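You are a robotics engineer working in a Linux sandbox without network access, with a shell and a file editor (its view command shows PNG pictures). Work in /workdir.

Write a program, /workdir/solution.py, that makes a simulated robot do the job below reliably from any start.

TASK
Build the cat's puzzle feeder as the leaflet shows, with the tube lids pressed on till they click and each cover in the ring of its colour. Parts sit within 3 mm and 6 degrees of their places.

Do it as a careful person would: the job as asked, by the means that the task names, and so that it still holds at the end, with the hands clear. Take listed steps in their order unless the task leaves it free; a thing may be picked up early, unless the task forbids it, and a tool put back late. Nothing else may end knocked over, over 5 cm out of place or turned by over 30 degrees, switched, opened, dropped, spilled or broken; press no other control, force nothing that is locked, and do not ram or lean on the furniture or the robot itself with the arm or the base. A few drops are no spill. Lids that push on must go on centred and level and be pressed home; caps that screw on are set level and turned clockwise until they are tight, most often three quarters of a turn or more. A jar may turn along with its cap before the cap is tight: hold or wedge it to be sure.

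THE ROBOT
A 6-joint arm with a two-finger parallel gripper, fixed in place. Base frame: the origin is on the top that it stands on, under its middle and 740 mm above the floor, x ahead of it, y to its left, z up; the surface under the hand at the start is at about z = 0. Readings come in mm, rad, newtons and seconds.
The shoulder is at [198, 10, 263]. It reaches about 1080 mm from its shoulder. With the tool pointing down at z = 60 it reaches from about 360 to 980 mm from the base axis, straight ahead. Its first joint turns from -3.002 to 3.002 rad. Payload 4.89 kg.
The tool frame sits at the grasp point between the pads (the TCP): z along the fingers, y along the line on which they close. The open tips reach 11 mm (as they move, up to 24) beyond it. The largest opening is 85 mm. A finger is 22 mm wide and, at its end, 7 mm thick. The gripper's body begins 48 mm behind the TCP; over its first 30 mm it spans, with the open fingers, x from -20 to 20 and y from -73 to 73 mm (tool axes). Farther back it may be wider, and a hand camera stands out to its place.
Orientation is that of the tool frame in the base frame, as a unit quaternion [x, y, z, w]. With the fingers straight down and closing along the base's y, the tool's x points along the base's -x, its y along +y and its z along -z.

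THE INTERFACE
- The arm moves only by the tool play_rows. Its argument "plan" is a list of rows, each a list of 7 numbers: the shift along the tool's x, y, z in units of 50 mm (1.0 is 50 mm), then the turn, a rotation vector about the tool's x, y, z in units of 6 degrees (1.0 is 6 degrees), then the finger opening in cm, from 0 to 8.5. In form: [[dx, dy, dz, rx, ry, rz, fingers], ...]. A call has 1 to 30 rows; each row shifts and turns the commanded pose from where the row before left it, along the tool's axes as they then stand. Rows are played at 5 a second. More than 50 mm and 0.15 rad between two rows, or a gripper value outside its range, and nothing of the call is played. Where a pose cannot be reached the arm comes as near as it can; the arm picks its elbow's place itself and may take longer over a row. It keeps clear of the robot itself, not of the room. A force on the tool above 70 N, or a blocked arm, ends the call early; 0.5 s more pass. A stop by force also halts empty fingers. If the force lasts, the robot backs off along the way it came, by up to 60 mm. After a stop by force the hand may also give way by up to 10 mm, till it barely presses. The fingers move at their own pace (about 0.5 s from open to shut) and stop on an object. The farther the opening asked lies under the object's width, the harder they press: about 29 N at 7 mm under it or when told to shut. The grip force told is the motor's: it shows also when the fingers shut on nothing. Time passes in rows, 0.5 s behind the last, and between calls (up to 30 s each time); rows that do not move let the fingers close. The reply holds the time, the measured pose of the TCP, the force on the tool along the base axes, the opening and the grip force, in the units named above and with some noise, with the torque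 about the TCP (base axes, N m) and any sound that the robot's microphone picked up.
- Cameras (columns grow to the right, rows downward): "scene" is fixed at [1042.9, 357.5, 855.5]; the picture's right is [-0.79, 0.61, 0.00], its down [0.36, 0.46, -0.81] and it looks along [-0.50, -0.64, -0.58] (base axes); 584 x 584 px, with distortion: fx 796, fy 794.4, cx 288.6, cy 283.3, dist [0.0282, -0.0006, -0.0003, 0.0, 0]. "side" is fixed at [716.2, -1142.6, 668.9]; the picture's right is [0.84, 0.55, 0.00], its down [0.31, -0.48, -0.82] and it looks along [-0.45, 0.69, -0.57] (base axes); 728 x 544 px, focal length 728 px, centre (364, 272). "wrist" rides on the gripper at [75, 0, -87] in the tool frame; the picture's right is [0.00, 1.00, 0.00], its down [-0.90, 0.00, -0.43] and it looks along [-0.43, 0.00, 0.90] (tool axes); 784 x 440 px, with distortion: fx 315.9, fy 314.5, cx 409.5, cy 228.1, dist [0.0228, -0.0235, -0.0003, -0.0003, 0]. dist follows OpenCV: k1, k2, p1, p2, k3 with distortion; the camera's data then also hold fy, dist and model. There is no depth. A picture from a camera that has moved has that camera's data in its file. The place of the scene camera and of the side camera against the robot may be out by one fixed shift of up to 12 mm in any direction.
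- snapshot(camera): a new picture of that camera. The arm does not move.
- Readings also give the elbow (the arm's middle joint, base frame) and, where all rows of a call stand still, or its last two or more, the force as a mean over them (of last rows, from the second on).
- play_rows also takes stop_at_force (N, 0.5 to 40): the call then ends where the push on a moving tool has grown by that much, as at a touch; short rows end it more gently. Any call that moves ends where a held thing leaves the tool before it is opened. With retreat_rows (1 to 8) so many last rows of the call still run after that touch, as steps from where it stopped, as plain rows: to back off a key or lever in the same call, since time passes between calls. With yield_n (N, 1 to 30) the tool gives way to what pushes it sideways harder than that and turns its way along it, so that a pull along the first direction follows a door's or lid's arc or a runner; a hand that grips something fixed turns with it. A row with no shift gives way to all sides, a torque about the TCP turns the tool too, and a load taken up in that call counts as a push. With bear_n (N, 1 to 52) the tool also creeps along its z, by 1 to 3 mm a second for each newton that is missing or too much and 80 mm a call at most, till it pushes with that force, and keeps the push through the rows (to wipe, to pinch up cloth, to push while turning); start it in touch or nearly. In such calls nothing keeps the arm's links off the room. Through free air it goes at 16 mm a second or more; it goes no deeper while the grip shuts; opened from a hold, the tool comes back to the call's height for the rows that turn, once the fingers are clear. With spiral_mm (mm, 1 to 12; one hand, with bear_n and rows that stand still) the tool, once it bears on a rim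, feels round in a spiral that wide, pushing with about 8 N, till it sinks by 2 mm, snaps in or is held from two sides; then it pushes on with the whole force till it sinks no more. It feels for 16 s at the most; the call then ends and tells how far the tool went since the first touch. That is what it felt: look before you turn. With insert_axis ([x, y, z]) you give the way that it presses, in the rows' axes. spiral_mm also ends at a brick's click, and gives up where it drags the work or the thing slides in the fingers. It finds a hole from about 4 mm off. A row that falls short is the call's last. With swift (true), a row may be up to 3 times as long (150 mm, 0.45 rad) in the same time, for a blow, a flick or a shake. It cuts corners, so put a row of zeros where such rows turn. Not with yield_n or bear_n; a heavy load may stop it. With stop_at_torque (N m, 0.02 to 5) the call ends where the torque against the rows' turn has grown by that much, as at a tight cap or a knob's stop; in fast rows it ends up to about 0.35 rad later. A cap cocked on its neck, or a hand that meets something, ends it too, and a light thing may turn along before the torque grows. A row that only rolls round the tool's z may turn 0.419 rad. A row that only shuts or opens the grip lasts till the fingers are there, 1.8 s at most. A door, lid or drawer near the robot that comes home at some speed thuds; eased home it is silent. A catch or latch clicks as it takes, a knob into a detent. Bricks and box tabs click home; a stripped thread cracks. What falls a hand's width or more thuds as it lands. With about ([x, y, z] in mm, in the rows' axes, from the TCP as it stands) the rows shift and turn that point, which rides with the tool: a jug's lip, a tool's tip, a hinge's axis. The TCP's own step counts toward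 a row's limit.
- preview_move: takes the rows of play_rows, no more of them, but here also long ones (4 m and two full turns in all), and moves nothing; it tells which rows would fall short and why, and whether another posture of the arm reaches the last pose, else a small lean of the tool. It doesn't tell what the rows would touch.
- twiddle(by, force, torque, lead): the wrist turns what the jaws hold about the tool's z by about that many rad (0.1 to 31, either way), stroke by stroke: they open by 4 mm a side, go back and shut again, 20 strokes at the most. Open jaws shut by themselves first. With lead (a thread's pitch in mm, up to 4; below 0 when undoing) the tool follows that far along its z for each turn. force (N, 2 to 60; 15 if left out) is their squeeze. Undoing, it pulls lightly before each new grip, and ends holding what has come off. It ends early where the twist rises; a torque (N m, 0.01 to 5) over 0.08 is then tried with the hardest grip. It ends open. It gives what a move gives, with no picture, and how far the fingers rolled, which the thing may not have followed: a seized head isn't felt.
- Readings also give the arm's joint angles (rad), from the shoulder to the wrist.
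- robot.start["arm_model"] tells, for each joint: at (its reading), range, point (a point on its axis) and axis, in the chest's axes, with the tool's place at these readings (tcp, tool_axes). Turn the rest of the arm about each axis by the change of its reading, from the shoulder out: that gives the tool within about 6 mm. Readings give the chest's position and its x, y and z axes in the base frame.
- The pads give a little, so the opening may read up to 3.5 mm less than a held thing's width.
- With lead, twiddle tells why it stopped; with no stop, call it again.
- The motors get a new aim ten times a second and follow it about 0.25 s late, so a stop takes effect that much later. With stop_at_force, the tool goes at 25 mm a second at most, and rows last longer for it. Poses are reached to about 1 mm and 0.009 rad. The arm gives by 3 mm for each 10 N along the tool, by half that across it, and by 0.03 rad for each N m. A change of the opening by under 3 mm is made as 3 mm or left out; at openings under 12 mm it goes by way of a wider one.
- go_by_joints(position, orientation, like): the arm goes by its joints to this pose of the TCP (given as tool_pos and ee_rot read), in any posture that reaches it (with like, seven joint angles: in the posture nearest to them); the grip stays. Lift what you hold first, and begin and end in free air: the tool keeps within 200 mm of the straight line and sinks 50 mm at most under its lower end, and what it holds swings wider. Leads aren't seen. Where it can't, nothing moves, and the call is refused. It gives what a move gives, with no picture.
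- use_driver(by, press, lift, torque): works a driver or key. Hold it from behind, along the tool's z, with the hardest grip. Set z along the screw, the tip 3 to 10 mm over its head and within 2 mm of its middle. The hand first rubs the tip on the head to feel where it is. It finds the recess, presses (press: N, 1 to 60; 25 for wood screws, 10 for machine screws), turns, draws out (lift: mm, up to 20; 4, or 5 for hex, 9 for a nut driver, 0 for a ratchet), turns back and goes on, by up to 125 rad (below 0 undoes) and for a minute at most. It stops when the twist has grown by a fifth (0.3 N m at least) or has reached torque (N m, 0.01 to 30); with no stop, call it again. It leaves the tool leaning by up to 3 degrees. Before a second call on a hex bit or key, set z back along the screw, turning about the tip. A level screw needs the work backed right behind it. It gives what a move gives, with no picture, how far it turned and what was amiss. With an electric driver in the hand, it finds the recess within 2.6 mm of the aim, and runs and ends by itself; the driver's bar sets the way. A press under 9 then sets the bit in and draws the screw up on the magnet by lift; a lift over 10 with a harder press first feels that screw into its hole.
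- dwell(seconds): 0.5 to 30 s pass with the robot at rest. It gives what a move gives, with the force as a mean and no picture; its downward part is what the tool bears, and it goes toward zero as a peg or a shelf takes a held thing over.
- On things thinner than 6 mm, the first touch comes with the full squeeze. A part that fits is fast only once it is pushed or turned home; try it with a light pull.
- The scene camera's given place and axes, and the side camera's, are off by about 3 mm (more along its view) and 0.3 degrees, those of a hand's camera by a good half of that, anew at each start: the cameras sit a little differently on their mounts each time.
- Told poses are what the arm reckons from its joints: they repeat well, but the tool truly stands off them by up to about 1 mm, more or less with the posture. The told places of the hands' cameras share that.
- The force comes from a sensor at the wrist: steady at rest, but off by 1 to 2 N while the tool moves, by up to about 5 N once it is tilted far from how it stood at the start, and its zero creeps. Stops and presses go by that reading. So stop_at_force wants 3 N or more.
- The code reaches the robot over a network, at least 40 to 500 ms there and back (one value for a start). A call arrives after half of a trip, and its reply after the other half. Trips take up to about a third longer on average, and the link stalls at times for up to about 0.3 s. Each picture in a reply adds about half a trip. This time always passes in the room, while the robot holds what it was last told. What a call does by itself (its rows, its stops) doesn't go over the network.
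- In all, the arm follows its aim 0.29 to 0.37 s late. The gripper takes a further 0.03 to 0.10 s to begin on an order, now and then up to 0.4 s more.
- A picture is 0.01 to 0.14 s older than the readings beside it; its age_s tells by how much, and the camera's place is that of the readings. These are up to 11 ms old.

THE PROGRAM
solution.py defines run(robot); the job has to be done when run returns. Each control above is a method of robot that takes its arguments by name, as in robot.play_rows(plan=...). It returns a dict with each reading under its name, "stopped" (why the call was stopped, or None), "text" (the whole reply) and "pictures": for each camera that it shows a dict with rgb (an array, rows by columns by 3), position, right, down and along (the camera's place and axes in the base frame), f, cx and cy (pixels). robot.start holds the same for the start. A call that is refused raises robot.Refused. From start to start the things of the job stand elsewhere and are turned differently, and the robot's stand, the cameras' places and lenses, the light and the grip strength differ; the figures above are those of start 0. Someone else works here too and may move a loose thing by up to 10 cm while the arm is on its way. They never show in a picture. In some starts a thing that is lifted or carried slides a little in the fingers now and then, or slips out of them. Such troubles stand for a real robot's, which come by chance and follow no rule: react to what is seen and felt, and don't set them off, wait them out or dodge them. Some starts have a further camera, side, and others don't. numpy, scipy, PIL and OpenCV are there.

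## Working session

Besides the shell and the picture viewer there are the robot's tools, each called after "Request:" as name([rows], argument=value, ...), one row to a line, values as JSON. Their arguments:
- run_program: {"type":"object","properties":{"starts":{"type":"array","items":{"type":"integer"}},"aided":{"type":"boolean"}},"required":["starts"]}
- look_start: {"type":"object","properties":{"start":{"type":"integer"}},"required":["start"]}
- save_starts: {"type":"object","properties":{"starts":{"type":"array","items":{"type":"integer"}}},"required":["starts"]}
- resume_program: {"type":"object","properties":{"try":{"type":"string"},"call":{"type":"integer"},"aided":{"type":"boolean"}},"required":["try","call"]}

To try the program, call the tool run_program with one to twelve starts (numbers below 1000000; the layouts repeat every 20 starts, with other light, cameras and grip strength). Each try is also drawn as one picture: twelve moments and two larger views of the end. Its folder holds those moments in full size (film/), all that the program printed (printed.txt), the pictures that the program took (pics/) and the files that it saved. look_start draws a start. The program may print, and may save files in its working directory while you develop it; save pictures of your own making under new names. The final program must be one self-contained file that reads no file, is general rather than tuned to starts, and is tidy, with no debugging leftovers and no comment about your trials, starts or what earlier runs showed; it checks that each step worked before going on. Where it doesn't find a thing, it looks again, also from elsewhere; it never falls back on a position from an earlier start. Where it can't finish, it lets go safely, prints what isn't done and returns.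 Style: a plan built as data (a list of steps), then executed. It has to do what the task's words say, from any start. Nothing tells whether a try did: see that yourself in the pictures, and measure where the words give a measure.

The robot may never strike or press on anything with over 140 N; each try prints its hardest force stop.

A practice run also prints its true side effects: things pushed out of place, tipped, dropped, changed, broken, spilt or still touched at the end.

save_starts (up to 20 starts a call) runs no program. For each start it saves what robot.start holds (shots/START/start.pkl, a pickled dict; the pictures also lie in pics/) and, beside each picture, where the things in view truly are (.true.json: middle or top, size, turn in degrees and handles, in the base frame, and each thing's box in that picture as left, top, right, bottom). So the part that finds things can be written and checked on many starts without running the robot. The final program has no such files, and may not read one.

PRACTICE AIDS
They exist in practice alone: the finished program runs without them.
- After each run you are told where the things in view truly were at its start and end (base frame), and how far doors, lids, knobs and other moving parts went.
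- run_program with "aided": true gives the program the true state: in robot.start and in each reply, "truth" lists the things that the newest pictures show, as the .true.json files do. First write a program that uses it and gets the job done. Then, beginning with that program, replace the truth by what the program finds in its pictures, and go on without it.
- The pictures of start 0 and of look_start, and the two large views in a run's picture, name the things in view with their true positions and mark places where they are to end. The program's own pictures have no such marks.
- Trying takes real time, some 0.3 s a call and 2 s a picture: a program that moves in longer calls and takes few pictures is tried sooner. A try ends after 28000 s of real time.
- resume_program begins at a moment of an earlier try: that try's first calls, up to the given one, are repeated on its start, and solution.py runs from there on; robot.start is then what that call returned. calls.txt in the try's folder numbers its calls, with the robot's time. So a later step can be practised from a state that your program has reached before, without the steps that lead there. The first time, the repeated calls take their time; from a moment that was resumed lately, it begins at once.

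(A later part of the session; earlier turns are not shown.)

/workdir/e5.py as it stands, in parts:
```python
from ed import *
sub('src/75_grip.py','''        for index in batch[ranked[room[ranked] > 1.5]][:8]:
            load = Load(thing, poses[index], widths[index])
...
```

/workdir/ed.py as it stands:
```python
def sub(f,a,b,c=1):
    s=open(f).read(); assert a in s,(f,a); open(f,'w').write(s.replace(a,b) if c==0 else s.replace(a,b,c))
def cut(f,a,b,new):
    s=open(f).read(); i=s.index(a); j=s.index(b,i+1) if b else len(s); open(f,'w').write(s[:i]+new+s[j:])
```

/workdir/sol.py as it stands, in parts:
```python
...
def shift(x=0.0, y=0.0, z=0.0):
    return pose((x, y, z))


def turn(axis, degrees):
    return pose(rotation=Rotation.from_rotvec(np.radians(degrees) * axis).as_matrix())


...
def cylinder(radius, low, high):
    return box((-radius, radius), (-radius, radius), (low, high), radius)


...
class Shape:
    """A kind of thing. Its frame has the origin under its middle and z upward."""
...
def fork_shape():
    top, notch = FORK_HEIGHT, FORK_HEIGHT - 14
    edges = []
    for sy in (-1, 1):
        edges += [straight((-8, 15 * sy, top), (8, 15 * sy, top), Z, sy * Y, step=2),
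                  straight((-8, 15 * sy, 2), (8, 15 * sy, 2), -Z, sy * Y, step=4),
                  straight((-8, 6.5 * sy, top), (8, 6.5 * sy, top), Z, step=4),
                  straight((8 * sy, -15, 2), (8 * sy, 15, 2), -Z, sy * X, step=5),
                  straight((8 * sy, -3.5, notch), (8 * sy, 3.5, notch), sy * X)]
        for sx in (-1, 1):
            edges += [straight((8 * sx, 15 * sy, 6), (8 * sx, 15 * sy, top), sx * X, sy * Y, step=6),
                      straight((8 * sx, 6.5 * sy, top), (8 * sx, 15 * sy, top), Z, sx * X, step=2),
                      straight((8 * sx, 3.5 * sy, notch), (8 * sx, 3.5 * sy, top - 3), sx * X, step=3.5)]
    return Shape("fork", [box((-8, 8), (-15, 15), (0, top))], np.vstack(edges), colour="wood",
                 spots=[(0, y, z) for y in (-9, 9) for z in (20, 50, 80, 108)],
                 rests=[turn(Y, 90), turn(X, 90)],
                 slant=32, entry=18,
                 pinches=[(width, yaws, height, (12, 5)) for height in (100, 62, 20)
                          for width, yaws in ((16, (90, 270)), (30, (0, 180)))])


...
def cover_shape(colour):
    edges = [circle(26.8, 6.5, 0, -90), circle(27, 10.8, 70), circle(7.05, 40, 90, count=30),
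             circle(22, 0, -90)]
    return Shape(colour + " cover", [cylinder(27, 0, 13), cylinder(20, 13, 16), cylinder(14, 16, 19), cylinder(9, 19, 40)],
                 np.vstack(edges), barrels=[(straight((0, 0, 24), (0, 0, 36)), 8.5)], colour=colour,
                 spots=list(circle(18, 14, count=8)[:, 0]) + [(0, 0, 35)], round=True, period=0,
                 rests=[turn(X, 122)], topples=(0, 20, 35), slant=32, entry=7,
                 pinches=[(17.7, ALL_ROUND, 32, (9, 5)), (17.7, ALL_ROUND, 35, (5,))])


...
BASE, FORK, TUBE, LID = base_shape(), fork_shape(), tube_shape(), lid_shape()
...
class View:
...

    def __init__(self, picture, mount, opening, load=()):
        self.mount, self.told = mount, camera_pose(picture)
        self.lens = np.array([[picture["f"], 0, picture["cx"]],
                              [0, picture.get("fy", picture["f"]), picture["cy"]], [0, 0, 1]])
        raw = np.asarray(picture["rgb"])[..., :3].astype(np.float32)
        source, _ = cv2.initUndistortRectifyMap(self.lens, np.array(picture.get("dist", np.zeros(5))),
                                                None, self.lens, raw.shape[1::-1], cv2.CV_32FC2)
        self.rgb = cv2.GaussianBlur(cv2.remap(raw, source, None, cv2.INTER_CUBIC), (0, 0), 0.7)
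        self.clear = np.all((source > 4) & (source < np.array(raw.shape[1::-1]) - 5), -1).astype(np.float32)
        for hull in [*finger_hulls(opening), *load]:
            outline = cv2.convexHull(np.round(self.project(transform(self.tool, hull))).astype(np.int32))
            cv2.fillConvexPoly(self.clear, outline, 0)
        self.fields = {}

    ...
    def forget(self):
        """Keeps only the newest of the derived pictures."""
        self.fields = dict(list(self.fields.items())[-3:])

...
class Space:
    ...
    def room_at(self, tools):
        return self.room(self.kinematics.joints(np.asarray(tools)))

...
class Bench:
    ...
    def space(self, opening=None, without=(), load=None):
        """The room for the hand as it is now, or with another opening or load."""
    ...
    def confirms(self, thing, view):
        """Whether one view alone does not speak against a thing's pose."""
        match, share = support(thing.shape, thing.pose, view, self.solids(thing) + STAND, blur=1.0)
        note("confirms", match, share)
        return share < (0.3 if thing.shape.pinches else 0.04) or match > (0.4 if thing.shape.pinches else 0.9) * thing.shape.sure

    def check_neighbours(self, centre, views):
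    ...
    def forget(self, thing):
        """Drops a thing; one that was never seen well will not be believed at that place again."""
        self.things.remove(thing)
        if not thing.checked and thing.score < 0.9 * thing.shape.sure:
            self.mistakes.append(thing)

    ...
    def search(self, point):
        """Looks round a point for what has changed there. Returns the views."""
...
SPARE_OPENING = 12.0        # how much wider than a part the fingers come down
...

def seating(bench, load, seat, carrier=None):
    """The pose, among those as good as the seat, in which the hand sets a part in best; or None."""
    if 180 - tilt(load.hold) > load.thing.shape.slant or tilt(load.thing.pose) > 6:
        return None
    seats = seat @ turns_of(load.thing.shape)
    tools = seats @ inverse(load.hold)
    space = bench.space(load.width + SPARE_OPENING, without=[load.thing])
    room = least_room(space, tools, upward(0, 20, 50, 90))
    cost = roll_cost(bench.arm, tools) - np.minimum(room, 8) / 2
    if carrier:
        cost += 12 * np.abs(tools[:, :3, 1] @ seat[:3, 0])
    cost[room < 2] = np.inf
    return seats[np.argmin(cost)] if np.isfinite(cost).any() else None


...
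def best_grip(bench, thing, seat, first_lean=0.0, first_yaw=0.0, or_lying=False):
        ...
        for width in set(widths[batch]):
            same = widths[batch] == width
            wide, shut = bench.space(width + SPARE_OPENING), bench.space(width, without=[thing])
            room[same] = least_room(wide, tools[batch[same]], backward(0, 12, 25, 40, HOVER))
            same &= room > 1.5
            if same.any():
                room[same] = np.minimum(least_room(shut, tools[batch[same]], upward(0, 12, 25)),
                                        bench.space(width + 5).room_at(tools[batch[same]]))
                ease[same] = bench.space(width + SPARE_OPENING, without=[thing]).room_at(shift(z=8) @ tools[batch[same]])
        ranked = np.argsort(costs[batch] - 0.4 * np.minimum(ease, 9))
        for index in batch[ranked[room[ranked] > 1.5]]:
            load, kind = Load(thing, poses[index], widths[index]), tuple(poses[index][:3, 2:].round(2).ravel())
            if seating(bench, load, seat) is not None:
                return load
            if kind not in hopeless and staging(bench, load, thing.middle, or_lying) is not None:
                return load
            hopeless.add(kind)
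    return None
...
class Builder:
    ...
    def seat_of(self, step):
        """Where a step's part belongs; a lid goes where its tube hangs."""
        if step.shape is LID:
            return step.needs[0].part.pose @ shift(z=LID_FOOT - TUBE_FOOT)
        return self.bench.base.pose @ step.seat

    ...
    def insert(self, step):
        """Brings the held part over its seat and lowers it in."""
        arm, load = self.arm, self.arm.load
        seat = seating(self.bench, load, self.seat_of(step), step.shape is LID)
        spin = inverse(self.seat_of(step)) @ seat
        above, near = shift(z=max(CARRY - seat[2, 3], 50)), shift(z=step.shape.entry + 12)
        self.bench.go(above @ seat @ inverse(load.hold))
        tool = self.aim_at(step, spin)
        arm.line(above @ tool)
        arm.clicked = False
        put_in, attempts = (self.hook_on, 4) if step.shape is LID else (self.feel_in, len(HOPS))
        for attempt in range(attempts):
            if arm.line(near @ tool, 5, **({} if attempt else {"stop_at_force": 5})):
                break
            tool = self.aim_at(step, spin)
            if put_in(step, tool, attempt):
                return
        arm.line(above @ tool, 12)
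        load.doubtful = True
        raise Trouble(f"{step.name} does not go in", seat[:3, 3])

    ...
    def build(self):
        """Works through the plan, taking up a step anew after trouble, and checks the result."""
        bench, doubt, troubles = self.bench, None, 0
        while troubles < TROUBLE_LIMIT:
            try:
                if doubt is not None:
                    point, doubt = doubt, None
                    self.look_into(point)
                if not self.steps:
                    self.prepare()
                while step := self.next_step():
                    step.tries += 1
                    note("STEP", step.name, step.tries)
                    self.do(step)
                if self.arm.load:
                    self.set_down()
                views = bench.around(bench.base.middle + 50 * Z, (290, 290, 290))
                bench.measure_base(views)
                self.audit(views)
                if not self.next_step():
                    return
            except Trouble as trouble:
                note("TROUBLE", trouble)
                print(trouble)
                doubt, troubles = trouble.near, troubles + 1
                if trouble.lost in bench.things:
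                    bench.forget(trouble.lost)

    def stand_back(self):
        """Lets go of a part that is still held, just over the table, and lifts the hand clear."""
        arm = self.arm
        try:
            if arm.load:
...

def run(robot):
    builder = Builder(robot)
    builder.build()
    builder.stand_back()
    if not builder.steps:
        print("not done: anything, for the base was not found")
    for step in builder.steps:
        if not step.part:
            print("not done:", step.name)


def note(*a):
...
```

```bash
cd /workdir; cat > mkfinal.py <<'EOF'
import glob,re,ast,sys
parts=[open(f).read().strip('\n') for f in sorted(glob.glob('/workdir/src/*.py'))]
s='\n\n\n'.join(parts)+'\n'
s=''.join(l for l in s.splitlines(True) if not re.search(r'\bnote\(',l))
tree=ast.parse(s)
open(sys.argv[1],'w').write(s)
for i,l in enumerate(s.splitlines(),1):
    if len(l)>120 or l!=l.rstrip(): print('long',i,len(l),l.strip()[:70])
from collections import Counter
words=Counter(re.findall(r'[A-Za-z_]\w*',re.sub(r'""".*?"""|#.*?\n','',s,flags=re.S)))
for n in ast.walk(tree):
    names=[n.name] if isinstance(n,(ast.FunctionDef,ast.ClassDef)) else [n.id] if isinstance(n,ast.Name) and isinstance(n.ctx,ast.Store) else [n.attr] if isinstance(n,ast.Attribute) and isinstance(n.ctx,ast.Store) else []
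    for x in names:
        if words[x]<2 and x not in('run','_','__init__'): print('unused',x,n.lineno)
for f in ast.walk(tree):
    if isinstance(f,ast.FunctionDef):
        st={n.id for n in ast.walk(f) if isinstance(n,ast.Name) and isinstance(n.ctx,ast.Store)}|{a.arg for a in f.args.args}
        ld={n.id for n in ast.walk(f) if isinstance(n,ast.Name) and isinstance(n.ctx,ast.Load)}
        for x in st-ld-{'_','self'}: print('unused local',f.name,x)
print(len(s.splitlines()),'lines')
EOF
python3 mkfinal.py tmp/final.py
```

```text
long 301 123 return Shape(colour + " cover", [cylinder(27, 0, 13), cylinder(20, 13,
long 1330 129 return share < (0.3 if thing.shape.pinches else 0.04) or match > (0.4 
long 1532 121 ease[same] = bench.space(width + SPARE_OPENING, without=[thing]).room_
2040 lines
```

```bash
cd /workdir; export OMP_NUM_THREADS=1 OPENBLAS_NUM_THREADS=1; cat > tmp/e.py <<'EOF'
from ed import *
f='src/20_shapes.py'
sub(f,'''    return Shape(colour + " cover", [cylinder(27, 0, 13), cylinder(20, 13, 16), cylinder(14, 16, 19), cylinder(9, 19, 40)],
                 np.vstack(edges), barrels=''','''    solids = [cylinder(27, 0, 13), cylinder(20, 13, 16), cylinder(14, 16, 19), cylinder(9, 19, 40)]
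    return Shape(colour + " cover", solids, np.vstack(edges),
                 barrels=''')
sub(f,'''                 rests=[turn(Y, 90), turn(X, 90)],
                 slant=32, entry=18,
''','''                 rests=[turn(Y, 90), turn(X, 90)], slant=32, entry=18,
''')
f='src/70_bench.py'
sub(f,'''        return share < (0.3 if thing.shape.pinches else 0.04) or match > (0.4 if thing.shape.pinches else 0.9) * thing.shape.sure
''','''        least_share, least_match = (0.3, 0.4) if thing.shape.pinches else (0.04, 0.9)
        return share < least_share or match > least_match * thing.shape.sure
''')
f='src/75_grip.py'
sub(f,'''                ease[same] = bench.space(width + SPARE_OPENING, without=[thing]).room_at(shift(z=8) @ tools[batch[same]])
''','''                beside = bench.space(width + SPARE_OPENING, without=[thing])
                ease[same] = beside.room_at(shift(z=8) @ tools[batch[same]])
''')
sub(f,'''def seating(bench, load, seat, carrier=None):
    """The pose, among those as good as the seat, in which the hand sets a part in best; or None."""
''','''def seating(bench, load, seat, crosswise=False):
    """The pose, among those as good as the seat, in which the hand sets a part in best; or None.

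    With crosswise, the fingers had better close across the row of forks.
    """
''')
sub(f,"    if carrier:\n","    if crosswise:\n")
f='src/80_build.py'
sub(f,"self.seat_of(step), step.shape is LID)","self.seat_of(step), crosswise=step.shape is LID)")
sub(f,'''                if trouble.lost in bench.things:
                    bench.forget(trouble.lost)
''','''                if trouble.lost in bench.things:
                    bench.forget(trouble.lost)
            except (ArithmeticError, LookupError, ValueError) as error:
                note("TROUBLE CRASH", __import__("traceback").format_exc())
                print("a measurement broke down:", error)
                troubles += 1
''')
cut(f,"def run(robot):",None,'''    def report(self):
        """Prints what is not done."""
        if not self.steps:
            print("not done: the whole feeder, for its base was not found")
        for step in self.steps:
            if not step.part:
                print("not done:", step.name)


def run(robot):
    builder = Builder(robot)
    try:
        builder.build()
    finally:
        builder.stand_back()
        builder.report()
''')
sub(f,'''            print(trouble)


    def report''','''            print(trouble)

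    def report''')
EOF
PYTHONPATH=. python3 tmp/e.py; python3 mkfinal.py tmp/final.py; ./build.sh sol.py; python3 -c "import sol"; ./build.sh solution.py devrun.py; tail -50 src/80_build.py
```

```text
2054 lines
                    self.prepare()
                while step := self.next_step():
                    step.tries += 1
                    note("STEP", step.name, step.tries)
                    self.do(step)
                if self.arm.load:
                    self.set_down()
                views = bench.around(bench.base.middle + 50 * Z, (290, 290, 290))
                bench.measure_base(views)
                self.audit(views)
                if not self.next_step():
                    return
            except Trouble as trouble:
                note("TROUBLE", trouble)
                print(trouble)
                doubt, troubles = trouble.near, troubles + 1
                if trouble.lost in bench.things:
                    bench.forget(trouble.lost)
            except (ArithmeticError, LookupError, ValueError) as error:
                note("TROUBLE CRASH", __import__("traceback").format_exc())
                print("a measurement broke down:", error)
                troubles += 1

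    def stand_back(self):
        """Lets go of a part that is still held, just over the table, and lifts the hand clear."""
        arm = self.arm
        try:
            if arm.load:
                arm.line(shift(z=-arm.aim[2, 3]) @ arm.aim, 4, stop_at_force=4)
                self.release(arm.load)
            self.bench.go(pose((470, -480, 340)) @ hand(-90))
        except Trouble as trouble:
            print(trouble)

    def report(self):
        """Prints what is not done."""
        if not self.steps:
            print("not done: the whole feeder, for its base was not found")
        for step in self.steps:
            if not step.part:
                print("not done:", step.name)


def run(robot):
    builder = Builder(robot)
    try:
        builder.build()
    finally:
        builder.stand_back()
        builder.report()
```

```bash
cd /workdir; python3 mkfinal.py solution.py; grep -n "note(\|STATE\|LOG\|truth\|open(" solution.py; cp solution.py tmp/final_029.py
```

```text
2054 lines
```

Request:
run_program(starts=[320,321,322,323,324,325,326,327,328,329])

```text
start 320: the program did not end by itself; ended at 39 s after 19 calls; force stops 0; side effects: none; picture: runs/029_start320/film.png
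truly, at the start (base frame, mm): puzzle feeder base middle [348.0, -506.0, 12.0], turned 90.0 degrees; bamboo fork middle [214.0, -865.0, 58.0], turned -177.0 degrees; bamboo fork middle [305.0, -815.0, 64.0], turned 90.0 degrees; bamboo fork middle [305.0, -755.0, 64.0], turned 90.0 degrees; bamboo fork middle [476.0, -652.0, 58.0], turned -85.0 degrees; treat tube middle [308.0, -292.0, 45.0], turned 90.0 degrees; treat tube middle [308.0, -204.0, 45.0], turned 90.0 degrees; treat tube middle [308.0, -116.0, 45.0], turned 90.0 degrees; blue well cover middle [203.0, -622.0, 20.0], turned -134.0 degrees; red well cover middle [389.0, -700.0, 26.0], turned 90.0 degrees; green well cover middle [118.0, -774.0, 20.0], turned -55.0 degrees; tube lid middle [527.0, -248.0, 7.0], turned 96.0 degrees; tube lid middle [433.0, -183.0, 19.0], turned -166.0 degrees; tube lid middle [410.0, -66.0, 15.0], turned -100.0 degrees; feeder tube board middle [346.0, -204.0, 6.0], turned 90.0 degrees; teal t-shirt middle [293.0, 79.0, 34.0], its own corners (two of the hem, then the upper outer ends) [[293.0, 148.0, 2.0], [293.0, 91.0, 1.0], [199.0, 50.0, 1.0], [375.0, 138.0, 5.0]], the middle of its top edge [288.0, -12.0, 2.0], 21% lying open
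truly, at the end (base frame, mm): puzzle feeder base middle [348.0, -506.0, 12.0], turned 90.0 degrees; bamboo fork middle [214.0, -865.0, 58.0], turned -177.0 degrees; bamboo fork middle [305.0, -815.0, 64.0], turned 90.0 degrees; bamboo fork middle [305.0, -755.0, 64.0], turned 90.0 degrees; bamboo fork middle [476.0, -652.0, 58.0], turned -85.0 degrees; treat tube middle [308.0, -292.0, 45.0], turned 90.0 degrees; treat tube middle [308.0, -204.0, 45.0], turned 90.0 degrees; treat tube middle [308.0, -116.0, 45.0], turned 90.0 degrees; blue well cover middle [203.0, -622.0, 20.0], turned -134.0 degrees; red well cover middle [389.0, -700.0, 26.0], turned 90.0 degrees; green well cover middle [118.0, -774.0, 20.0], turned -55.0 degrees; tube lid middle [527.0, -248.0, 7.0], turned 96.0 degrees; tube lid middle [433.0, -183.0, 19.0], turned -166.0 degrees; tube lid middle [410.0, -66.0, 15.0], turned -100.0 degrees; feeder fork board middle [345.0, -785.0, 6.0], turned 90.0 degrees; puzzle feeder leaflet middle [43.0, -506.0, 133.0], turned 91.0 degrees

start 321: the program ran to its end; ended at 1294 s after 546 calls; force stops 0; side effects: none; picture: runs/029_start321/film.png
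truly, at the start (base frame, mm): puzzle feeder base middle [370.0, -553.0, 12.0], turned 85.0 degrees; bamboo fork middle [209.0, -854.0, 58.0], turned -11.0 degrees; bamboo fork middle [305.0, -865.0, 64.0], turned 90.0 degrees; bamboo fork middle [305.0, -805.0, 64.0], turned 90.0 degrees; bamboo fork middle [580.0, -830.0, 58.0], turned 172.0 degrees; treat tube middle [543.0, -235.0, 39.0], turned -84.0 degrees; treat tube middle [307.0, -265.0, 45.0], turned 90.0 degrees; treat tube middle [205.0, -228.0, 39.0], turned 64.0 degrees; blue well cover middle [389.0, -835.0, 26.0], turned 90.0 degrees; red well cover middle [389.0, -750.0, 26.0], turned 90.0 degrees; green well cover middle [596.0, -696.0, 20.0], turned 60.0 degrees; tube lid middle [383.0, -331.0, 19.0], turned -95.0 degrees; tube lid middle [440.0, -253.0, 17.0], turned -162.0 degrees; tube lid middle [182.0, -141.0, 7.0], turned 159.0 degrees; puzzle feeder leaflet middle [46.0, -586.0, 133.0], turned 94.0 degrees
truly, at the end (base frame, mm): puzzle feeder base middle [370.0, -553.0, 12.0], turned 85.0 degrees; bamboo fork middle [333.0, -519.0, 64.0], turned 85.0 degrees; bamboo fork middle [327.0, -581.0, 64.0], turned 85.0 degrees; bamboo fork middle [323.0, -643.0, 64.0], turned 85.0 degrees; bamboo fork middle [338.0, -457.0, 64.0], turned 85.0 degrees; treat tube middle [336.0, -488.0, 93.0], turned -95.0 degrees; treat tube middle [325.0, -611.0, 93.0], turned 86.0 degrees; treat tube middle [330.0, -549.0, 93.0], turned 85.0 degrees; blue well cover middle [405.0, -633.0, 37.0], turned 56.0 degrees; red well cover middle [412.0, -556.0, 37.0], turned 105.0 degrees; green well cover middle [418.0, -479.0, 37.0], turned 57.0 degrees; tube lid middle [325.0, -611.0, 128.0], turned -109.0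 degrees; tube lid middle [330.0, -549.0, 128.0], turned 101.0 degrees; tube lid middle [336.0, -488.0, 128.0], turned -88.0 degrees; feeder tube board middle [345.0, -265.0, 6.0], turned 90.0 degrees
the lid slipped out
the red cover slipped out

start 322: the program ran to its end; ended at 848 s after 438 calls; force stops 0; side effects: none; picture: runs/029_start322/film.png
truly, at the start (base frame, mm): puzzle feeder base middle [321.0, -598.0, 12.0], turned 91.0 degrees; bamboo fork middle [134.0, -952.0, 58.0], turned 138.0 degrees; bamboo fork middle [305.0, -915.0, 64.0], turned 90.0 degrees; bamboo fork middle [305.0, -855.0, 64.0], turned 90.0 degrees; bamboo fork middle [224.0, -812.0, 58.0], turned -150.0 degrees; treat tube middle [317.0, -381.0, 45.0], turned 91.0 degrees; treat tube middle [316.0, -293.0, 45.0], turned 91.0 degrees; treat tube middle [246.0, -371.0, 39.0], turned 38.0 degrees; blue well cover middle [557.0, -596.0, 20.0], turned -119.0 degrees; red well cover middle [389.0, -800.0, 26.0], turned 90.0 degrees; green well cover middle [608.0, -783.0, 20.0], turned -68.0 degrees; tube lid middle [452.0, -374.0, 16.0], turned -16.0 degrees; tube lid middle [435.0, -296.0, 19.0], turned -20.0 degrees; tube lid middle [323.0, -156.0, 16.0], turned -156.0 degrees; puzzle feeder leaflet middle [42.0, -587.0, 133.0], turned 85.0 degrees
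truly, at the end (base frame, mm): puzzle feeder base middle [321.0, -598.0, 12.0], turned 91.0 degrees; bamboo fork middle [280.0, -506.0, 64.0], turned 91.0 degrees; bamboo fork middle [281.0, -568.0, 64.0], turned 91.0 degrees; bamboo fork middle [282.0, -630.0, 64.0], turned 91.0 degrees; bamboo fork middle [282.0, -692.0, 64.0], turned -89.0 degrees; treat tube middle [282.0, -661.0, 93.0], turned 91.0 degrees; treat tube middle [280.0, -537.0, 93.0], turned 91.0 degrees; treat tube middle [281.0, -599.0, 93.0], turned 91.0 degrees; blue well cover middle [364.0, -676.0, 37.0], turned 167.0 degrees; red well cover middle [363.0, -599.0, 37.0], turned 91.0 degrees; green well cover middle [362.0, -520.0, 37.0], turned -83.0 degrees; tube lid middle [281.0, -599.0, 128.0], turned 16.0 degrees; tube lid middle [282.0, -661.0, 128.0], turned 73.0 degrees; tube lid middle [280.0, -537.0, 128.0], turned 16.0 degrees; feeder tube board middle [354.0, -292.0, 6.0], turned 91.0 degrees

start 323: the program ran to its end; ended at 756 s after 367 calls; force stops 0; side effects: none; picture: runs/029_start323/film.png
truly, at the start (base frame, mm): puzzle feeder base middle [336.0, -499.0, 12.0], turned 94.0 degrees; bamboo fork middle [245.0, -825.0, 58.0], turned 1.0 degrees; bamboo fork middle [305.0, -815.0, 64.0], turned 90.0 degrees; bamboo fork middle [305.0, -755.0, 64.0], turned 90.0 degrees; bamboo fork middle [489.0, -556.0, 58.0], turned 94.0 degrees; treat tube middle [307.0, -303.0, 45.0], turned 90.0 degrees; treat tube middle [307.0, -215.0, 45.0], turned 90.0 degrees; treat tube middle [353.0, -36.0, 39.0], turned 174.0 degrees; blue well cover middle [133.0, -831.0, 20.0], turned -14.0 degrees; red well cover middle [389.0, -700.0, 26.0], turned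 90.0 degrees; green well cover middle [524.0, -755.0, 20.0], turned 74.0 degrees; tube lid middle [474.0, -441.0, 7.0], turned 157.0 degrees; tube lid middle [555.0, -278.0, 7.0], turned -50.0 degrees; tube lid middle [483.0, 22.0, 7.0], turned -101.0 degrees; feeder tube board middle [345.0, -215.0, 6.0], turned 90.0 degrees; teal t-shirt middle [293.0, 79.0, 34.0], its own corners (two of the hem, then the upper outer ends) [[293.0, 148.0, 2.0], [293.0, 91.0, 1.0], [199.0, 50.0, 1.0], [375.0, 138.0, 5.0]], the middle of its top edge [288.0, -12.0, 2.0], 21% lying open
truly, at the end (base frame, mm): puzzle feeder base middle [336.0, -499.0, 12.0], turned 94.0 degrees; bamboo fork middle [289.0, -409.0, 64.0], turned 94.0 degrees; bamboo fork middle [293.0, -471.0, 64.0], turned 94.0 degrees; bamboo fork middle [302.0, -595.0, 64.0], turned 94.0 degrees; bamboo fork middle [298.0, -533.0, 64.0], turned 94.0 degrees; treat tube middle [301.0, -563.0, 93.0], turned 94.0 degrees; treat tube middle [296.0, -503.0, 93.0], turned 94.0 degrees; treat tube middle [290.0, -441.0, 93.0], turned -86.0 degrees; blue well cover middle [383.0, -574.0, 37.0], turned 4.0 degrees; red well cover middle [377.0, -496.0, 37.0], turned 94.0 degrees; green well cover middle [372.0, -418.0, 37.0], turned 78.0 degrees; tube lid middle [301.0, -563.0, 128.0], turned -155.0 degrees; tube lid middle [296.0, -503.0, 128.0], turned -16.0 degrees; tube lid middle [290.0, -441.0, 128.0], turned -98.0 degrees; feeder tube board middle [345.0, -215.0, 6.0], turned 90.0 degrees

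start 324: the program ran to its end; ended at 1117 s after 436 calls; force stops 0; side effects: none; picture: runs/029_start324/film.png
truly, at the start (base frame, mm): puzzle feeder base middle [325.0, -552.0, 12.0], turned 93.0 degrees; bamboo fork middle [145.0, -826.0, 58.0], turned 147.0 degrees; bamboo fork middle [319.0, -862.0, 64.0], turned 90.0 degrees; bamboo fork middle [319.0, -802.0, 64.0], turned 90.0 degrees; bamboo fork middle [227.0, -728.0, 58.0], turned -138.0 degrees; treat tube middle [307.0, -353.0, 45.0], turned 90.0 degrees; treat tube middle [307.0, -265.0, 45.0], turned 90.0 degrees; treat tube middle [192.0, -332.0, 39.0], turned -121.0 degrees; blue well cover middle [222.0, -853.0, 20.0], turned 105.0 degrees; red well cover middle [403.0, -746.0, 26.0], turned 90.0 degrees; green well cover middle [177.0, -990.0, 20.0], turned 109.0 degrees; tube lid middle [414.0, -224.0, 19.0], turned -60.0 degrees; tube lid middle [540.0, -268.0, 7.0], turned 57.0 degrees; tube lid middle [296.0, -195.0, 19.0], turned 17.0 degrees; puzzle feeder leaflet middle [45.0, -562.0, 133.0], turned 90.0 degrees; feeder tube board middle [345.0, -265.0, 6.0], turned 90.0 degrees
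truly, at the end (base frame, mm): puzzle feeder base middle [325.0, -552.0, 12.0], turned 93.0 degrees; bamboo fork middle [284.0, -523.0, 64.0], turned 93.0 degrees; bamboo fork middle [281.0, -461.0, 64.0], turned 92.0 degrees; bamboo fork middle [287.0, -585.0, 64.0], turned 93.0 degrees; bamboo fork middle [290.0, -647.0, 64.0], turned -87.0 degrees; treat tube middle [286.0, -554.0, 93.0], turned 93.0 degrees; treat tube middle [282.0, -491.0, 93.0], turned 92.0 degrees; treat tube middle [288.0, -616.0, 93.0], turned 92.0 degrees; blue well cover middle [371.0, -629.0, 37.0], turned 74.0 degrees; red well cover middle [367.0, -551.0, 37.0], turned 93.0 degrees; green well cover middle [364.0, -472.0, 37.0], turned 128.0 degrees; tube lid middle [288.0, -616.0, 128.0], turned 60.0 degrees; tube lid middle [282.0, -491.0, 128.0], turned 90.0 degrees; tube lid middle [286.0, -554.0, 128.0], turned 65.0 degrees; feeder tube board middle [345.0, -265.0, 6.0], turned 90.0 degrees
the tube slipped out
the lid slipped out

start 325: the program ran to its end; ended at 837 s after 410 calls; force stops 0; side effects: none; picture: runs/029_start325/film.png
truly, at the start (base frame, mm): puzzle feeder base middle [345.0, -450.0, 12.0], turned 90.0 degrees; bamboo fork middle [548.0, -511.0, 58.0], turned -133.0 degrees; bamboo fork middle [305.0, -765.0, 64.0], turned 90.0 degrees; bamboo fork middle [305.0, -705.0, 64.0], turned 90.0 degrees; bamboo fork middle [195.0, -405.0, 58.0], turned 103.0 degrees; treat tube middle [307.0, -253.0, 45.0], turned 90.0 degrees; treat tube middle [307.0, -165.0, 45.0], turned 90.0 degrees; treat tube middle [307.0, -77.0, 45.0], turned 90.0 degrees; blue well cover middle [489.0, -709.0, 20.0], turned 42.0 degrees; red well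 cover middle [389.0, -650.0, 26.0], turned 90.0 degrees; green well cover middle [206.0, -671.0, 20.0], turned -14.0 degrees; tube lid middle [538.0, -154.0, 7.0], turned 90.0 degrees; tube lid middle [527.0, -296.0, 7.0], turned 3.0 degrees; tube lid middle [250.0, -50.0, 15.0], turned 83.0 degrees; puzzle feeder leaflet middle [41.0, -488.0, 133.0], turned 85.0 degrees; feeder fork board middle [345.0, -735.0, 6.0], turned 90.0 degrees
truly, at the end (base frame, mm): puzzle feeder base middle [345.0, -450.0, 12.0], turned 90.0 degrees; bamboo fork middle [305.0, -419.0, 64.0], turned -90.0 degrees; bamboo fork middle [305.0, -357.0, 64.0], turned 90.0 degrees; bamboo fork middle [305.0, -543.0, 64.0], turned 90.0 degrees; bamboo fork middle [305.0, -481.0, 64.0], turned 90.0 degrees; treat tube middle [305.0, -512.0, 93.0], turned 90.0 degrees; treat tube middle [305.0, -450.0, 93.0], turned 90.0 degrees; treat tube middle [305.0, -388.0, 93.0], turned 90.0 degrees; blue well cover middle [387.0, -528.0, 37.0], turned 43.0 degrees; red well cover middle [387.0, -450.0, 37.0], turned 61.0 degrees; green well cover middle [387.0, -372.0, 37.0], turned -43.0 degrees; tube lid middle [305.0, -450.0, 128.0], turned 119.0 degrees; tube lid middle [305.0, -512.0, 128.0], turned 46.0 degrees; tube lid middle [305.0, -388.0, 128.0], turned 104.0 degrees; feeder fork board middle [345.0, -735.0, 6.0], turned 90.0 degrees

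start 326: the program ran to its end; ended at 1008 s after 427 calls; force stops 0; side effects: none; picture: runs/029_start326/film.png
truly, at the start (base frame, mm): puzzle feeder base middle [340.0, -538.0, 12.0], turned 92.0 degrees; bamboo fork middle [198.0, -885.0, 58.0], turned 38.0 degrees; bamboo fork middle [326.0, -863.0, 64.0], turned 83.0 degrees; bamboo fork middle [333.0, -804.0, 64.0], turned 83.0 degrees; bamboo fork middle [482.0, -653.0, 58.0], turned -149.0 degrees; treat tube middle [537.0, -225.0, 39.0], turned -153.0 degrees; treat tube middle [307.0, -265.0, 45.0], turned 90.0 degrees; treat tube middle [234.0, -264.0, 39.0], turned 141.0 degrees; blue well cover middle [211.0, -609.0, 20.0], turned -1.0 degrees; red well cover middle [423.0, -759.0, 26.0], turned 83.0 degrees; green well cover middle [268.0, -735.0, 22.0], turned 25.0 degrees; tube lid middle [526.0, -353.0, 7.0], turned 4.0 degrees; tube lid middle [380.0, -340.0, 19.0], turned -123.0 degrees; tube lid middle [373.0, -127.0, 15.0], turned -86.0 degrees; feeder tube board middle [345.0, -265.0, 6.0], turned 90.0 degrees; teal t-shirt middle [293.0, 29.0, 34.0], its own corners (two of the hem, then the upper outer ends) [[293.0, 98.0, 2.0], [293.0, 41.0, 1.0], [199.0, 0.0, 1.0], [375.0, 88.0, 5.0]], the middle of its top edge [288.0, -62.0, 2.0], 21% lying open
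truly, at the end (base frame, mm): puzzle feeder base middle [340.0, -538.0, 12.0], turned 92.0 degrees; bamboo fork middle [298.0, -447.0, 64.0], turned 92.0 degrees; bamboo fork middle [299.0, -509.0, 64.0], turned 91.0 degrees; bamboo fork middle [302.0, -633.0, 64.0], turned 92.0 degrees; bamboo fork middle [301.0, -571.0, 64.0], turned -89.0 degrees; treat tube middle [298.0, -477.0, 93.0], turned -88.0 degrees; treat tube middle [301.0, -602.0, 93.0], turned 91.0 degrees; treat tube middle [300.0, -539.0, 93.0], turned -88.0 degrees; blue well cover middle [384.0, -616.0, 37.0], turned -13.0 degrees; red well cover middle [383.0, -538.0, 37.0], turned 85.0 degrees; green well cover middle [381.0, -459.0, 37.0], turned -107.0 degrees; tube lid middle [300.0, -539.0, 128.0], turned 50.0 degrees; tube lid middle [301.0, -602.0, 128.0], turned -61.0 degrees; tube lid middle [298.0, -477.0, 128.0], turned -83.0 degrees; feeder tube board middle [345.0, -265.0, 6.0], turned 90.0 degrees
the fingers did not shut on the lid

start 327: the program ran to its end; ended at 803 s after 385 calls; force stops 0; side effects: none; picture: runs/029_start327/film.png
truly, at the start (base frame, mm): puzzle feeder base middle [334.0, -558.0, 12.0], turned 94.0 degrees; bamboo fork middle [182.0, -838.0, 58.0], turned 23.0 degrees; bamboo fork middle [305.0, -865.0, 64.0], turned 90.0 degrees; bamboo fork middle [305.0, -805.0, 64.0], turned 90.0 degrees; bamboo fork middle [213.0, -630.0, 58.0], turned 1.0 degrees; treat tube middle [479.0, -465.0, 39.0], turned 87.0 degrees; treat tube middle [307.0, -265.0, 45.0], turned 90.0 degrees; treat tube middle [190.0, -229.0, 39.0], turned -32.0 degrees; blue well cover middle [476.0, -791.0, 20.0], turned 49.0 degrees; red well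 cover middle [389.0, -750.0, 26.0], turned 90.0 degrees; green well cover middle [482.0, -626.0, 20.0], turned 43.0 degrees; tube lid middle [315.0, -369.0, 19.0], turned -132.0 degrees; tube lid middle [371.0, -218.0, 19.0], turned 173.0 degrees; tube lid middle [171.0, -69.0, 7.0], turned 41.0 degrees; teal t-shirt middle [293.0, 29.0, 34.0], its own corners (two of the hem, then the upper outer ends) [[293.0, 98.0, 2.0], [293.0, 41.0, 1.0], [199.0, 0.0, 1.0], [375.0, 88.0, 5.0]], the middle of its top edge [288.0, -62.0, 2.0], 21% lying open; feeder tube board middle [345.0, -265.0, 6.0], turned 90.0 degrees
truly, at the end (base frame, mm): puzzle feeder base middle [334.0, -558.0, 12.0], turned 94.0 degrees; bamboo fork middle [292.0, -530.0, 64.0], turned 94.0 degrees; bamboo fork middle [288.0, -468.0, 64.0], turned 94.0 degrees; bamboo fork middle [296.0, -591.0, 64.0], turned 94.0 degrees; bamboo fork middle [300.0, -653.0, 64.0], turned 93.0 degrees; treat tube middle [298.0, -622.0, 93.0], turned 94.0 degrees; treat tube middle [294.0, -561.0, 93.0], turned 94.0 degrees; treat tube middle [290.0, -499.0, 93.0], turned 94.0 degrees; blue well cover middle [381.0, -632.0, 37.0], turned 8.0 degrees; red well cover middle [376.0, -555.0, 37.0], turned 110.0 degrees; green well cover middle [371.0, -476.0, 37.0], turned 31.0 degrees; tube lid middle [298.0, -622.0, 128.0], turned -68.0 degrees; tube lid middle [294.0, -561.0, 128.0], turned -139.0 degrees; tube lid middle [290.0, -499.0, 128.0], turned 3.0 degrees; feeder tube board middle [345.0, -265.0, 6.0], turned 90.0 degrees

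start 328: the program ran to its end; ended at 891 s after 388 calls; force stops 0; side effects: none; picture: runs/029_start328/film.png
truly, at the start (base frame, mm): puzzle feeder base middle [341.0, -513.0, 12.0], turned 90.0 degrees; bamboo fork middle [118.0, -883.0, 58.0], turned 146.0 degrees; bamboo fork middle [305.0, -815.0, 64.0], turned 90.0 degrees; bamboo fork middle [305.0, -755.0, 64.0], turned 90.0 degrees; bamboo fork middle [193.0, -719.0, 58.0], turned -49.0 degrees; treat tube middle [342.0, -281.0, 45.0], turned 95.0 degrees; treat tube middle [335.0, -193.0, 45.0], turned 95.0 degrees; treat tube middle [327.0, -105.0, 45.0], turned 95.0 degrees; blue well cover middle [282.0, -992.0, 20.0], turned -173.0 degrees; red well cover middle [389.0, -700.0, 26.0], turned 90.0 degrees; green well cover middle [389.0, -870.0, 26.0], turned 90.0 degrees; tube lid middle [484.0, -320.0, 13.0], turned 155.0 degrees; tube lid middle [495.0, -426.0, 7.0], turned -80.0 degrees; tube lid middle [470.0, 7.0, 7.0], turned 66.0 degrees; puzzle feeder leaflet middle [28.0, -502.0, 133.0], turned 93.0 degrees; feeder tube board middle [373.0, -190.0, 6.0], turned 95.0 degrees
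truly, at the end (base frame, mm): puzzle feeder base middle [341.0, -513.0, 12.0], turned 90.0 degrees; bamboo fork middle [301.0, -421.0, 64.0], turned 90.0 degrees; bamboo fork middle [301.0, -482.0, 64.0], turned 90.0 degrees; bamboo fork middle [302.0, -606.0, 64.0], turned 90.0 degrees; bamboo fork middle [301.0, -545.0, 64.0], turned -90.0 degrees; treat tube middle [302.0, -575.0, 93.0], turned 91.0 degrees; treat tube middle [302.0, -513.0, 93.0], turned 90.0 degrees; treat tube middle [301.0, -451.0, 93.0], turned 90.0 degrees; blue well cover middle [385.0, -590.0, 37.0], turned 125.0 degrees; red well cover middle [383.0, -513.0, 37.0], turned 106.0 degrees; green well cover middle [383.0, -435.0, 37.0], turned 106.0 degrees; tube lid middle [302.0, -513.0, 128.0], turned 108.0 degrees; tube lid middle [302.0, -575.0, 128.0], turned -34.0 degrees; tube lid middle [301.0, -451.0, 128.0], turned 80.0 degrees

start 329: the program ran to its end; ended at 1165 s after 483 calls; force stops 0; side effects: none; picture: runs/029_start329/film.png
truly, at the start (base frame, mm): puzzle feeder base middle [322.0, -454.0, 12.0], turned 86.0 degrees; bamboo fork middle [518.0, -856.0, 58.0], turned -135.0 degrees; bamboo fork middle [305.0, -765.0, 64.0], turned 90.0 degrees; bamboo fork middle [305.0, -705.0, 64.0], turned 90.0 degrees; bamboo fork middle [492.0, -595.0, 58.0], turned -46.0 degrees; treat tube middle [545.0, -297.0, 39.0], turned -68.0 degrees; treat tube middle [312.0, -145.0, 45.0], turned 85.0 degrees; treat tube middle [236.0, -165.0, 39.0], turned -10.0 degrees; blue well cover middle [331.0, -937.0, 20.0], turned 92.0 degrees; red well cover middle [389.0, -650.0, 26.0], turned 90.0 degrees; green well cover middle [176.0, -654.0,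 20.0], turned -178.0 degrees; tube lid middle [332.0, -257.0, 19.0], turned -155.0 degrees; tube lid middle [409.0, -212.0, 19.0], turned -108.0 degrees; tube lid middle [377.0, -11.0, 15.0], turned 133.0 degrees; feeder tube board middle [350.0, -149.0, 6.0], turned 85.0 degrees
truly, at the end (base frame, mm): puzzle feeder base middle [322.0, -454.0, 12.0], turned 86.0 degrees; bamboo fork middle [289.0, -358.0, 64.0], turned -95.0 degrees; bamboo fork middle [285.0, -420.0, 64.0], turned -94.0 degrees; bamboo fork middle [275.0, -544.0, 64.0], turned 86.0 degrees; bamboo fork middle [280.0, -482.0, 64.0], turned -94.0 degrees; treat tube middle [277.0, -513.0, 93.0], turned 86.0 degrees; treat tube middle [283.0, -451.0, 93.0], turned 86.0 degrees; treat tube middle [287.0, -389.0, 93.0], turned 86.0 degrees; blue well cover middle [358.0, -535.0, 37.0], turned 61.0 degrees; red well cover middle [364.0, -458.0, 37.0], turned 101.0 degrees; green well cover middle [370.0, -380.0, 37.0], turned -153.0 degrees; tube lid middle [277.0, -513.0, 128.0], turned -99.0 degrees; tube lid middle [283.0, -451.0, 128.0], turned -68.0 degrees; tube lid middle [287.0, -389.0, 128.0], turned 133.0 degrees; feeder fork board middle [345.0, -735.0, 6.0], turned 90.0 degrees
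the fork slipped out
the tube slipped out
```

```bash
cd /workdir/runs/029_start320; ls -la . pics | head -60; cat printed.txt | tail -20; tail -8 calls.txt | cut -c1-200; free -m
```

```text
.:
total 1176
drwxr-xr-x  4 agent agent    4096 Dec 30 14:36 .
drwxr-xr-x 92 agent agent    4096 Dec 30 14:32 ..
-rw-r--r--  1 agent agent     357 Jan  1  1970 calls.txt
drwxr-xr-x  2 agent agent    4096 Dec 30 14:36 film
-rw-r--r--  1 agent agent 1077426 Jan  1  1970 film.png
drwxr-xr-x  2 agent agent    4096 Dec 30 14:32 pics
-rw-r--r--  1 agent agent       0 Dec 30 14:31 printed.txt
-rw-r--r--  1 agent agent  100196 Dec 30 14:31 solution.py

pics:
total 5076
drwxr-xr-x 2 agent agent   4096 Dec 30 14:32 .
drwxr-xr-x 4 agent agent   4096 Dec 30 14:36 ..
-rw-r--r-- 1 agent agent    271 Jan  1  1970 000_scene.json
-rw-r--r-- 1 agent agent 507236 Jan  1  1970 000_scene.png
-rw-r--r-- 1 agent agent    195 Jan  1  1970 000_side.json
-rw-r--r-- 1 agent agent 611635 Jan  1  1970 000_side.png
-rw-r--r-- 1 agent agent    274 Jan  1  1970 000_wrist.json
-rw-r--r-- 1 agent agent 364422 Jan  1  1970 000_wrist.png
-rw-r--r-- 1 agent agent    272 Jan  1  1970 004_wrist.json
-rw-r--r-- 1 agent agent 392147 Jan  1  1970 004_wrist.png
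-rw-r--r-- 1 agent agent    273 Jan  1  1970 006_wrist.json
-rw-r--r-- 1 agent agent 404960 Jan  1  1970 006_wrist.png
-rw-r--r-- 1 agent agent    277 Jan  1  1970 009_wrist.json
-rw-r--r-- 1 agent agent 433414 Jan  1  1970 009_wrist.png
-rw-r--r-- 1 agent agent    277 Jan  1  1970 012_wrist.json
-rw-r--r-- 1 agent agent 406285 Jan  1  1970 012_wrist.png
-rw-r--r-- 1 agent agent    272 Jan  1  1970 015_wrist.json
-rw-r--r-- 1 agent agent 387625 Jan  1  1970 015_wrist.png
-rw-r--r-- 1 agent agent    277 Jan  1  1970 018_wrist.json
-rw-r--r-- 1 agent agent 387604 Jan  1  1970 018_wrist.png
-rw-r--r-- 1 agent agent    280 Jan  1  1970 020_wrist.json
-rw-r--r-- 1 agent agent 421260 Jan  1  1970 020_wrist.png
-rw-r--r-- 1 agent agent    277 Jan  1  1970 023_wrist.json
-rw-r--r-- 1 agent agent 414652 Jan  1  1970 023_wrist.png
-rw-r--r-- 1 agent agent    274 Jan  1  1970 025_wrist.json
-rw-r--r-- 1 agent agent 389934 Jan  1  1970 025_wrist.png
12 29.0 s play_rows
13 29.2 s snapshot
14 32.5 s play_rows
15 32.7 s snapshot
16 36.0 s play_rows
17 36.3 s snapshot
18 38.9 s play_rows
19 39.1 s snapshot
               total        used        free      shared  buff/cache   available
Mem:            3984         311        3730          13         132        3672
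Swap:              0           0           0
```

```bash
cd /workdir; export OMP_NUM_THREADS=1 OPENBLAS_NUM_THREADS=1; ls -la --time-style=full-iso runs/029_start32[0-3] | grep -v "^total" | cut -c30-120; cat runs/029_start320/pics/004_wrist.json; cat common.py | head -30
```

```text
4096 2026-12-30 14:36:00.476448119 +0000 .
4096 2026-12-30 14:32:10.624439719 +0000 ..
 357 1970-01-01 00:00:00.000000000 +0000 calls.txt
4096 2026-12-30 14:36:00.284448112 +0000 film
7426 1970-01-01 00:00:00.000000000 +0000 film.png
4096 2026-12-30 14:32:34.535511166 +0000 pics
   0 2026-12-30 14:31:43.335424377 +0000 printed.txt
0196 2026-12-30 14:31:42.684926316 +0000 solution.py


4096 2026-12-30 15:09:25.392521397 +0000 .
4096 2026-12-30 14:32:10.624439719 +0000 ..
1837 1970-01-01 00:00:00.000000000 +0000 calls.txt
4096 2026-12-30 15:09:25.344521396 +0000 film
1461 1970-01-01 00:00:00.000000000 +0000 film.png
6384 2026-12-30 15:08:39.796519731 +0000 pics
  46 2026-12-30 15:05:28.628512744 +0000 printed.txt
0196 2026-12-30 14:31:11.442454748 +0000 solution.py


4096 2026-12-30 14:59:38.456499945 +0000 .
4096 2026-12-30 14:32:10.624439719 +0000 ..
9362 1970-01-01 00:00:00.000000000 +0000 calls.txt
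4096 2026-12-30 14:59:38.408499944 +0000 film
9225 1970-01-01 00:00:00.000000000 +0000 film.png
2288 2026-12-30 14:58:58.246633899 +0000 pics
   0 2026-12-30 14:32:11.001895798 +0000 printed.txt
0196 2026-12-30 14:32:10.635359810 +0000 solution.py


4096 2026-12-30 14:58:07.204496610 +0000 .
4096 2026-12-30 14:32:10.624439719 +0000 ..
7804 1970-01-01 00:00:00.000000000 +0000 calls.txt
4096 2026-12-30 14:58:07.164496609 +0000 film
2379 1970-01-01 00:00:00.000000000 +0000 film.png
2288 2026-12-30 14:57:28.992495214 +0000 pics
   0 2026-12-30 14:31:44.419183593 +0000 printed.txt
0196 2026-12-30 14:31:44.033259086 +0000 solution.py
{"position": [449.5, 134.7, 454.0], "right": [1.0, 0.0036, 0.0027], "down": [0.001, -0.7612, 0.6485], "along": [0.0044, -0.6485, -0.7612], "f": 315.9, "cx": 409.5, "cy": 228.1, "fy": 314.5, "dist": [0.0228, -0.0235, -0.0003, -0.0003, 0], "model": "radial", "age_s": 0.022}import pickle, json, numpy as np, cv2
def load(s):
    return pickle.load(open(f'/workdir/shots/{s}/start.pkl','rb'))
def truth(s):
    out=[]
    for c in ('scene','side','wrist'):
        try: T=json.load(open(f'/workdir/shots/{s}/pics/000_{c}.true.json'))['things']
        except FileNotFoundError: continue
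        for t in T:
            if not any(o['name']==t['name'] and o['centre']==t['centre'] for o in out): out.append(t)
    return out
def proj(c,P):
    P=np.asarray(P,float); d=P-c['position']
    z=d@c['along']; x=(d@c['right'])/z; y=(d@c['down'])/z
    k1,k2,p1,p2,k3=c.get('dist',np.zeros(5)); r2=x*x+y*y; s=1+r2*(k1+r2*(k2+r2*k3))
    xd=x*s+2*p1*x*y+p2*(r2+2*x*x); yd=y*s+p1*(r2+2*y*y)+2*p2*x*y
    return np.stack([c['f']*xd+c['cx'],c.get('fy',c['f'])*yd+c['cy']],-1)
def rect(c,o,u,v,n,m,res):
    I,J=np.meshgrid((np.arange(n)-n/2)*res,(np.arange(m)-m/2)*res)
    P=np.array(o,float)+I[...,None]*np.array(u)+J[...,None]*np.array(v)
    uv=proj(c,P).astype(np.float32)
    return cv2.remap(c['rgb'],uv[...,0],uv[...,1],cv2.INTER_CUBIC)
def grid(im,res,step=10):
    im=im.copy(); h,w=im.shape[:2]
    for k in range(-40,41):
        x=int(round(w/2+k*step/res)); y=int(round(h/2+k*step/res))
        if 0<=x<w: im[::3,x]=(0,255,255) if k else (255,0,255)
        if 0<=y<h: im[y,::3]=(0,255,255) if k else (255,0,255)
    return im
def pk(f):
```

Request:
save_starts(starts=[320])

```text
shots/320: start.pkl, pics/000_scene.true.json, pics/000_wrist.true.json, pics/000_side.true.json
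```

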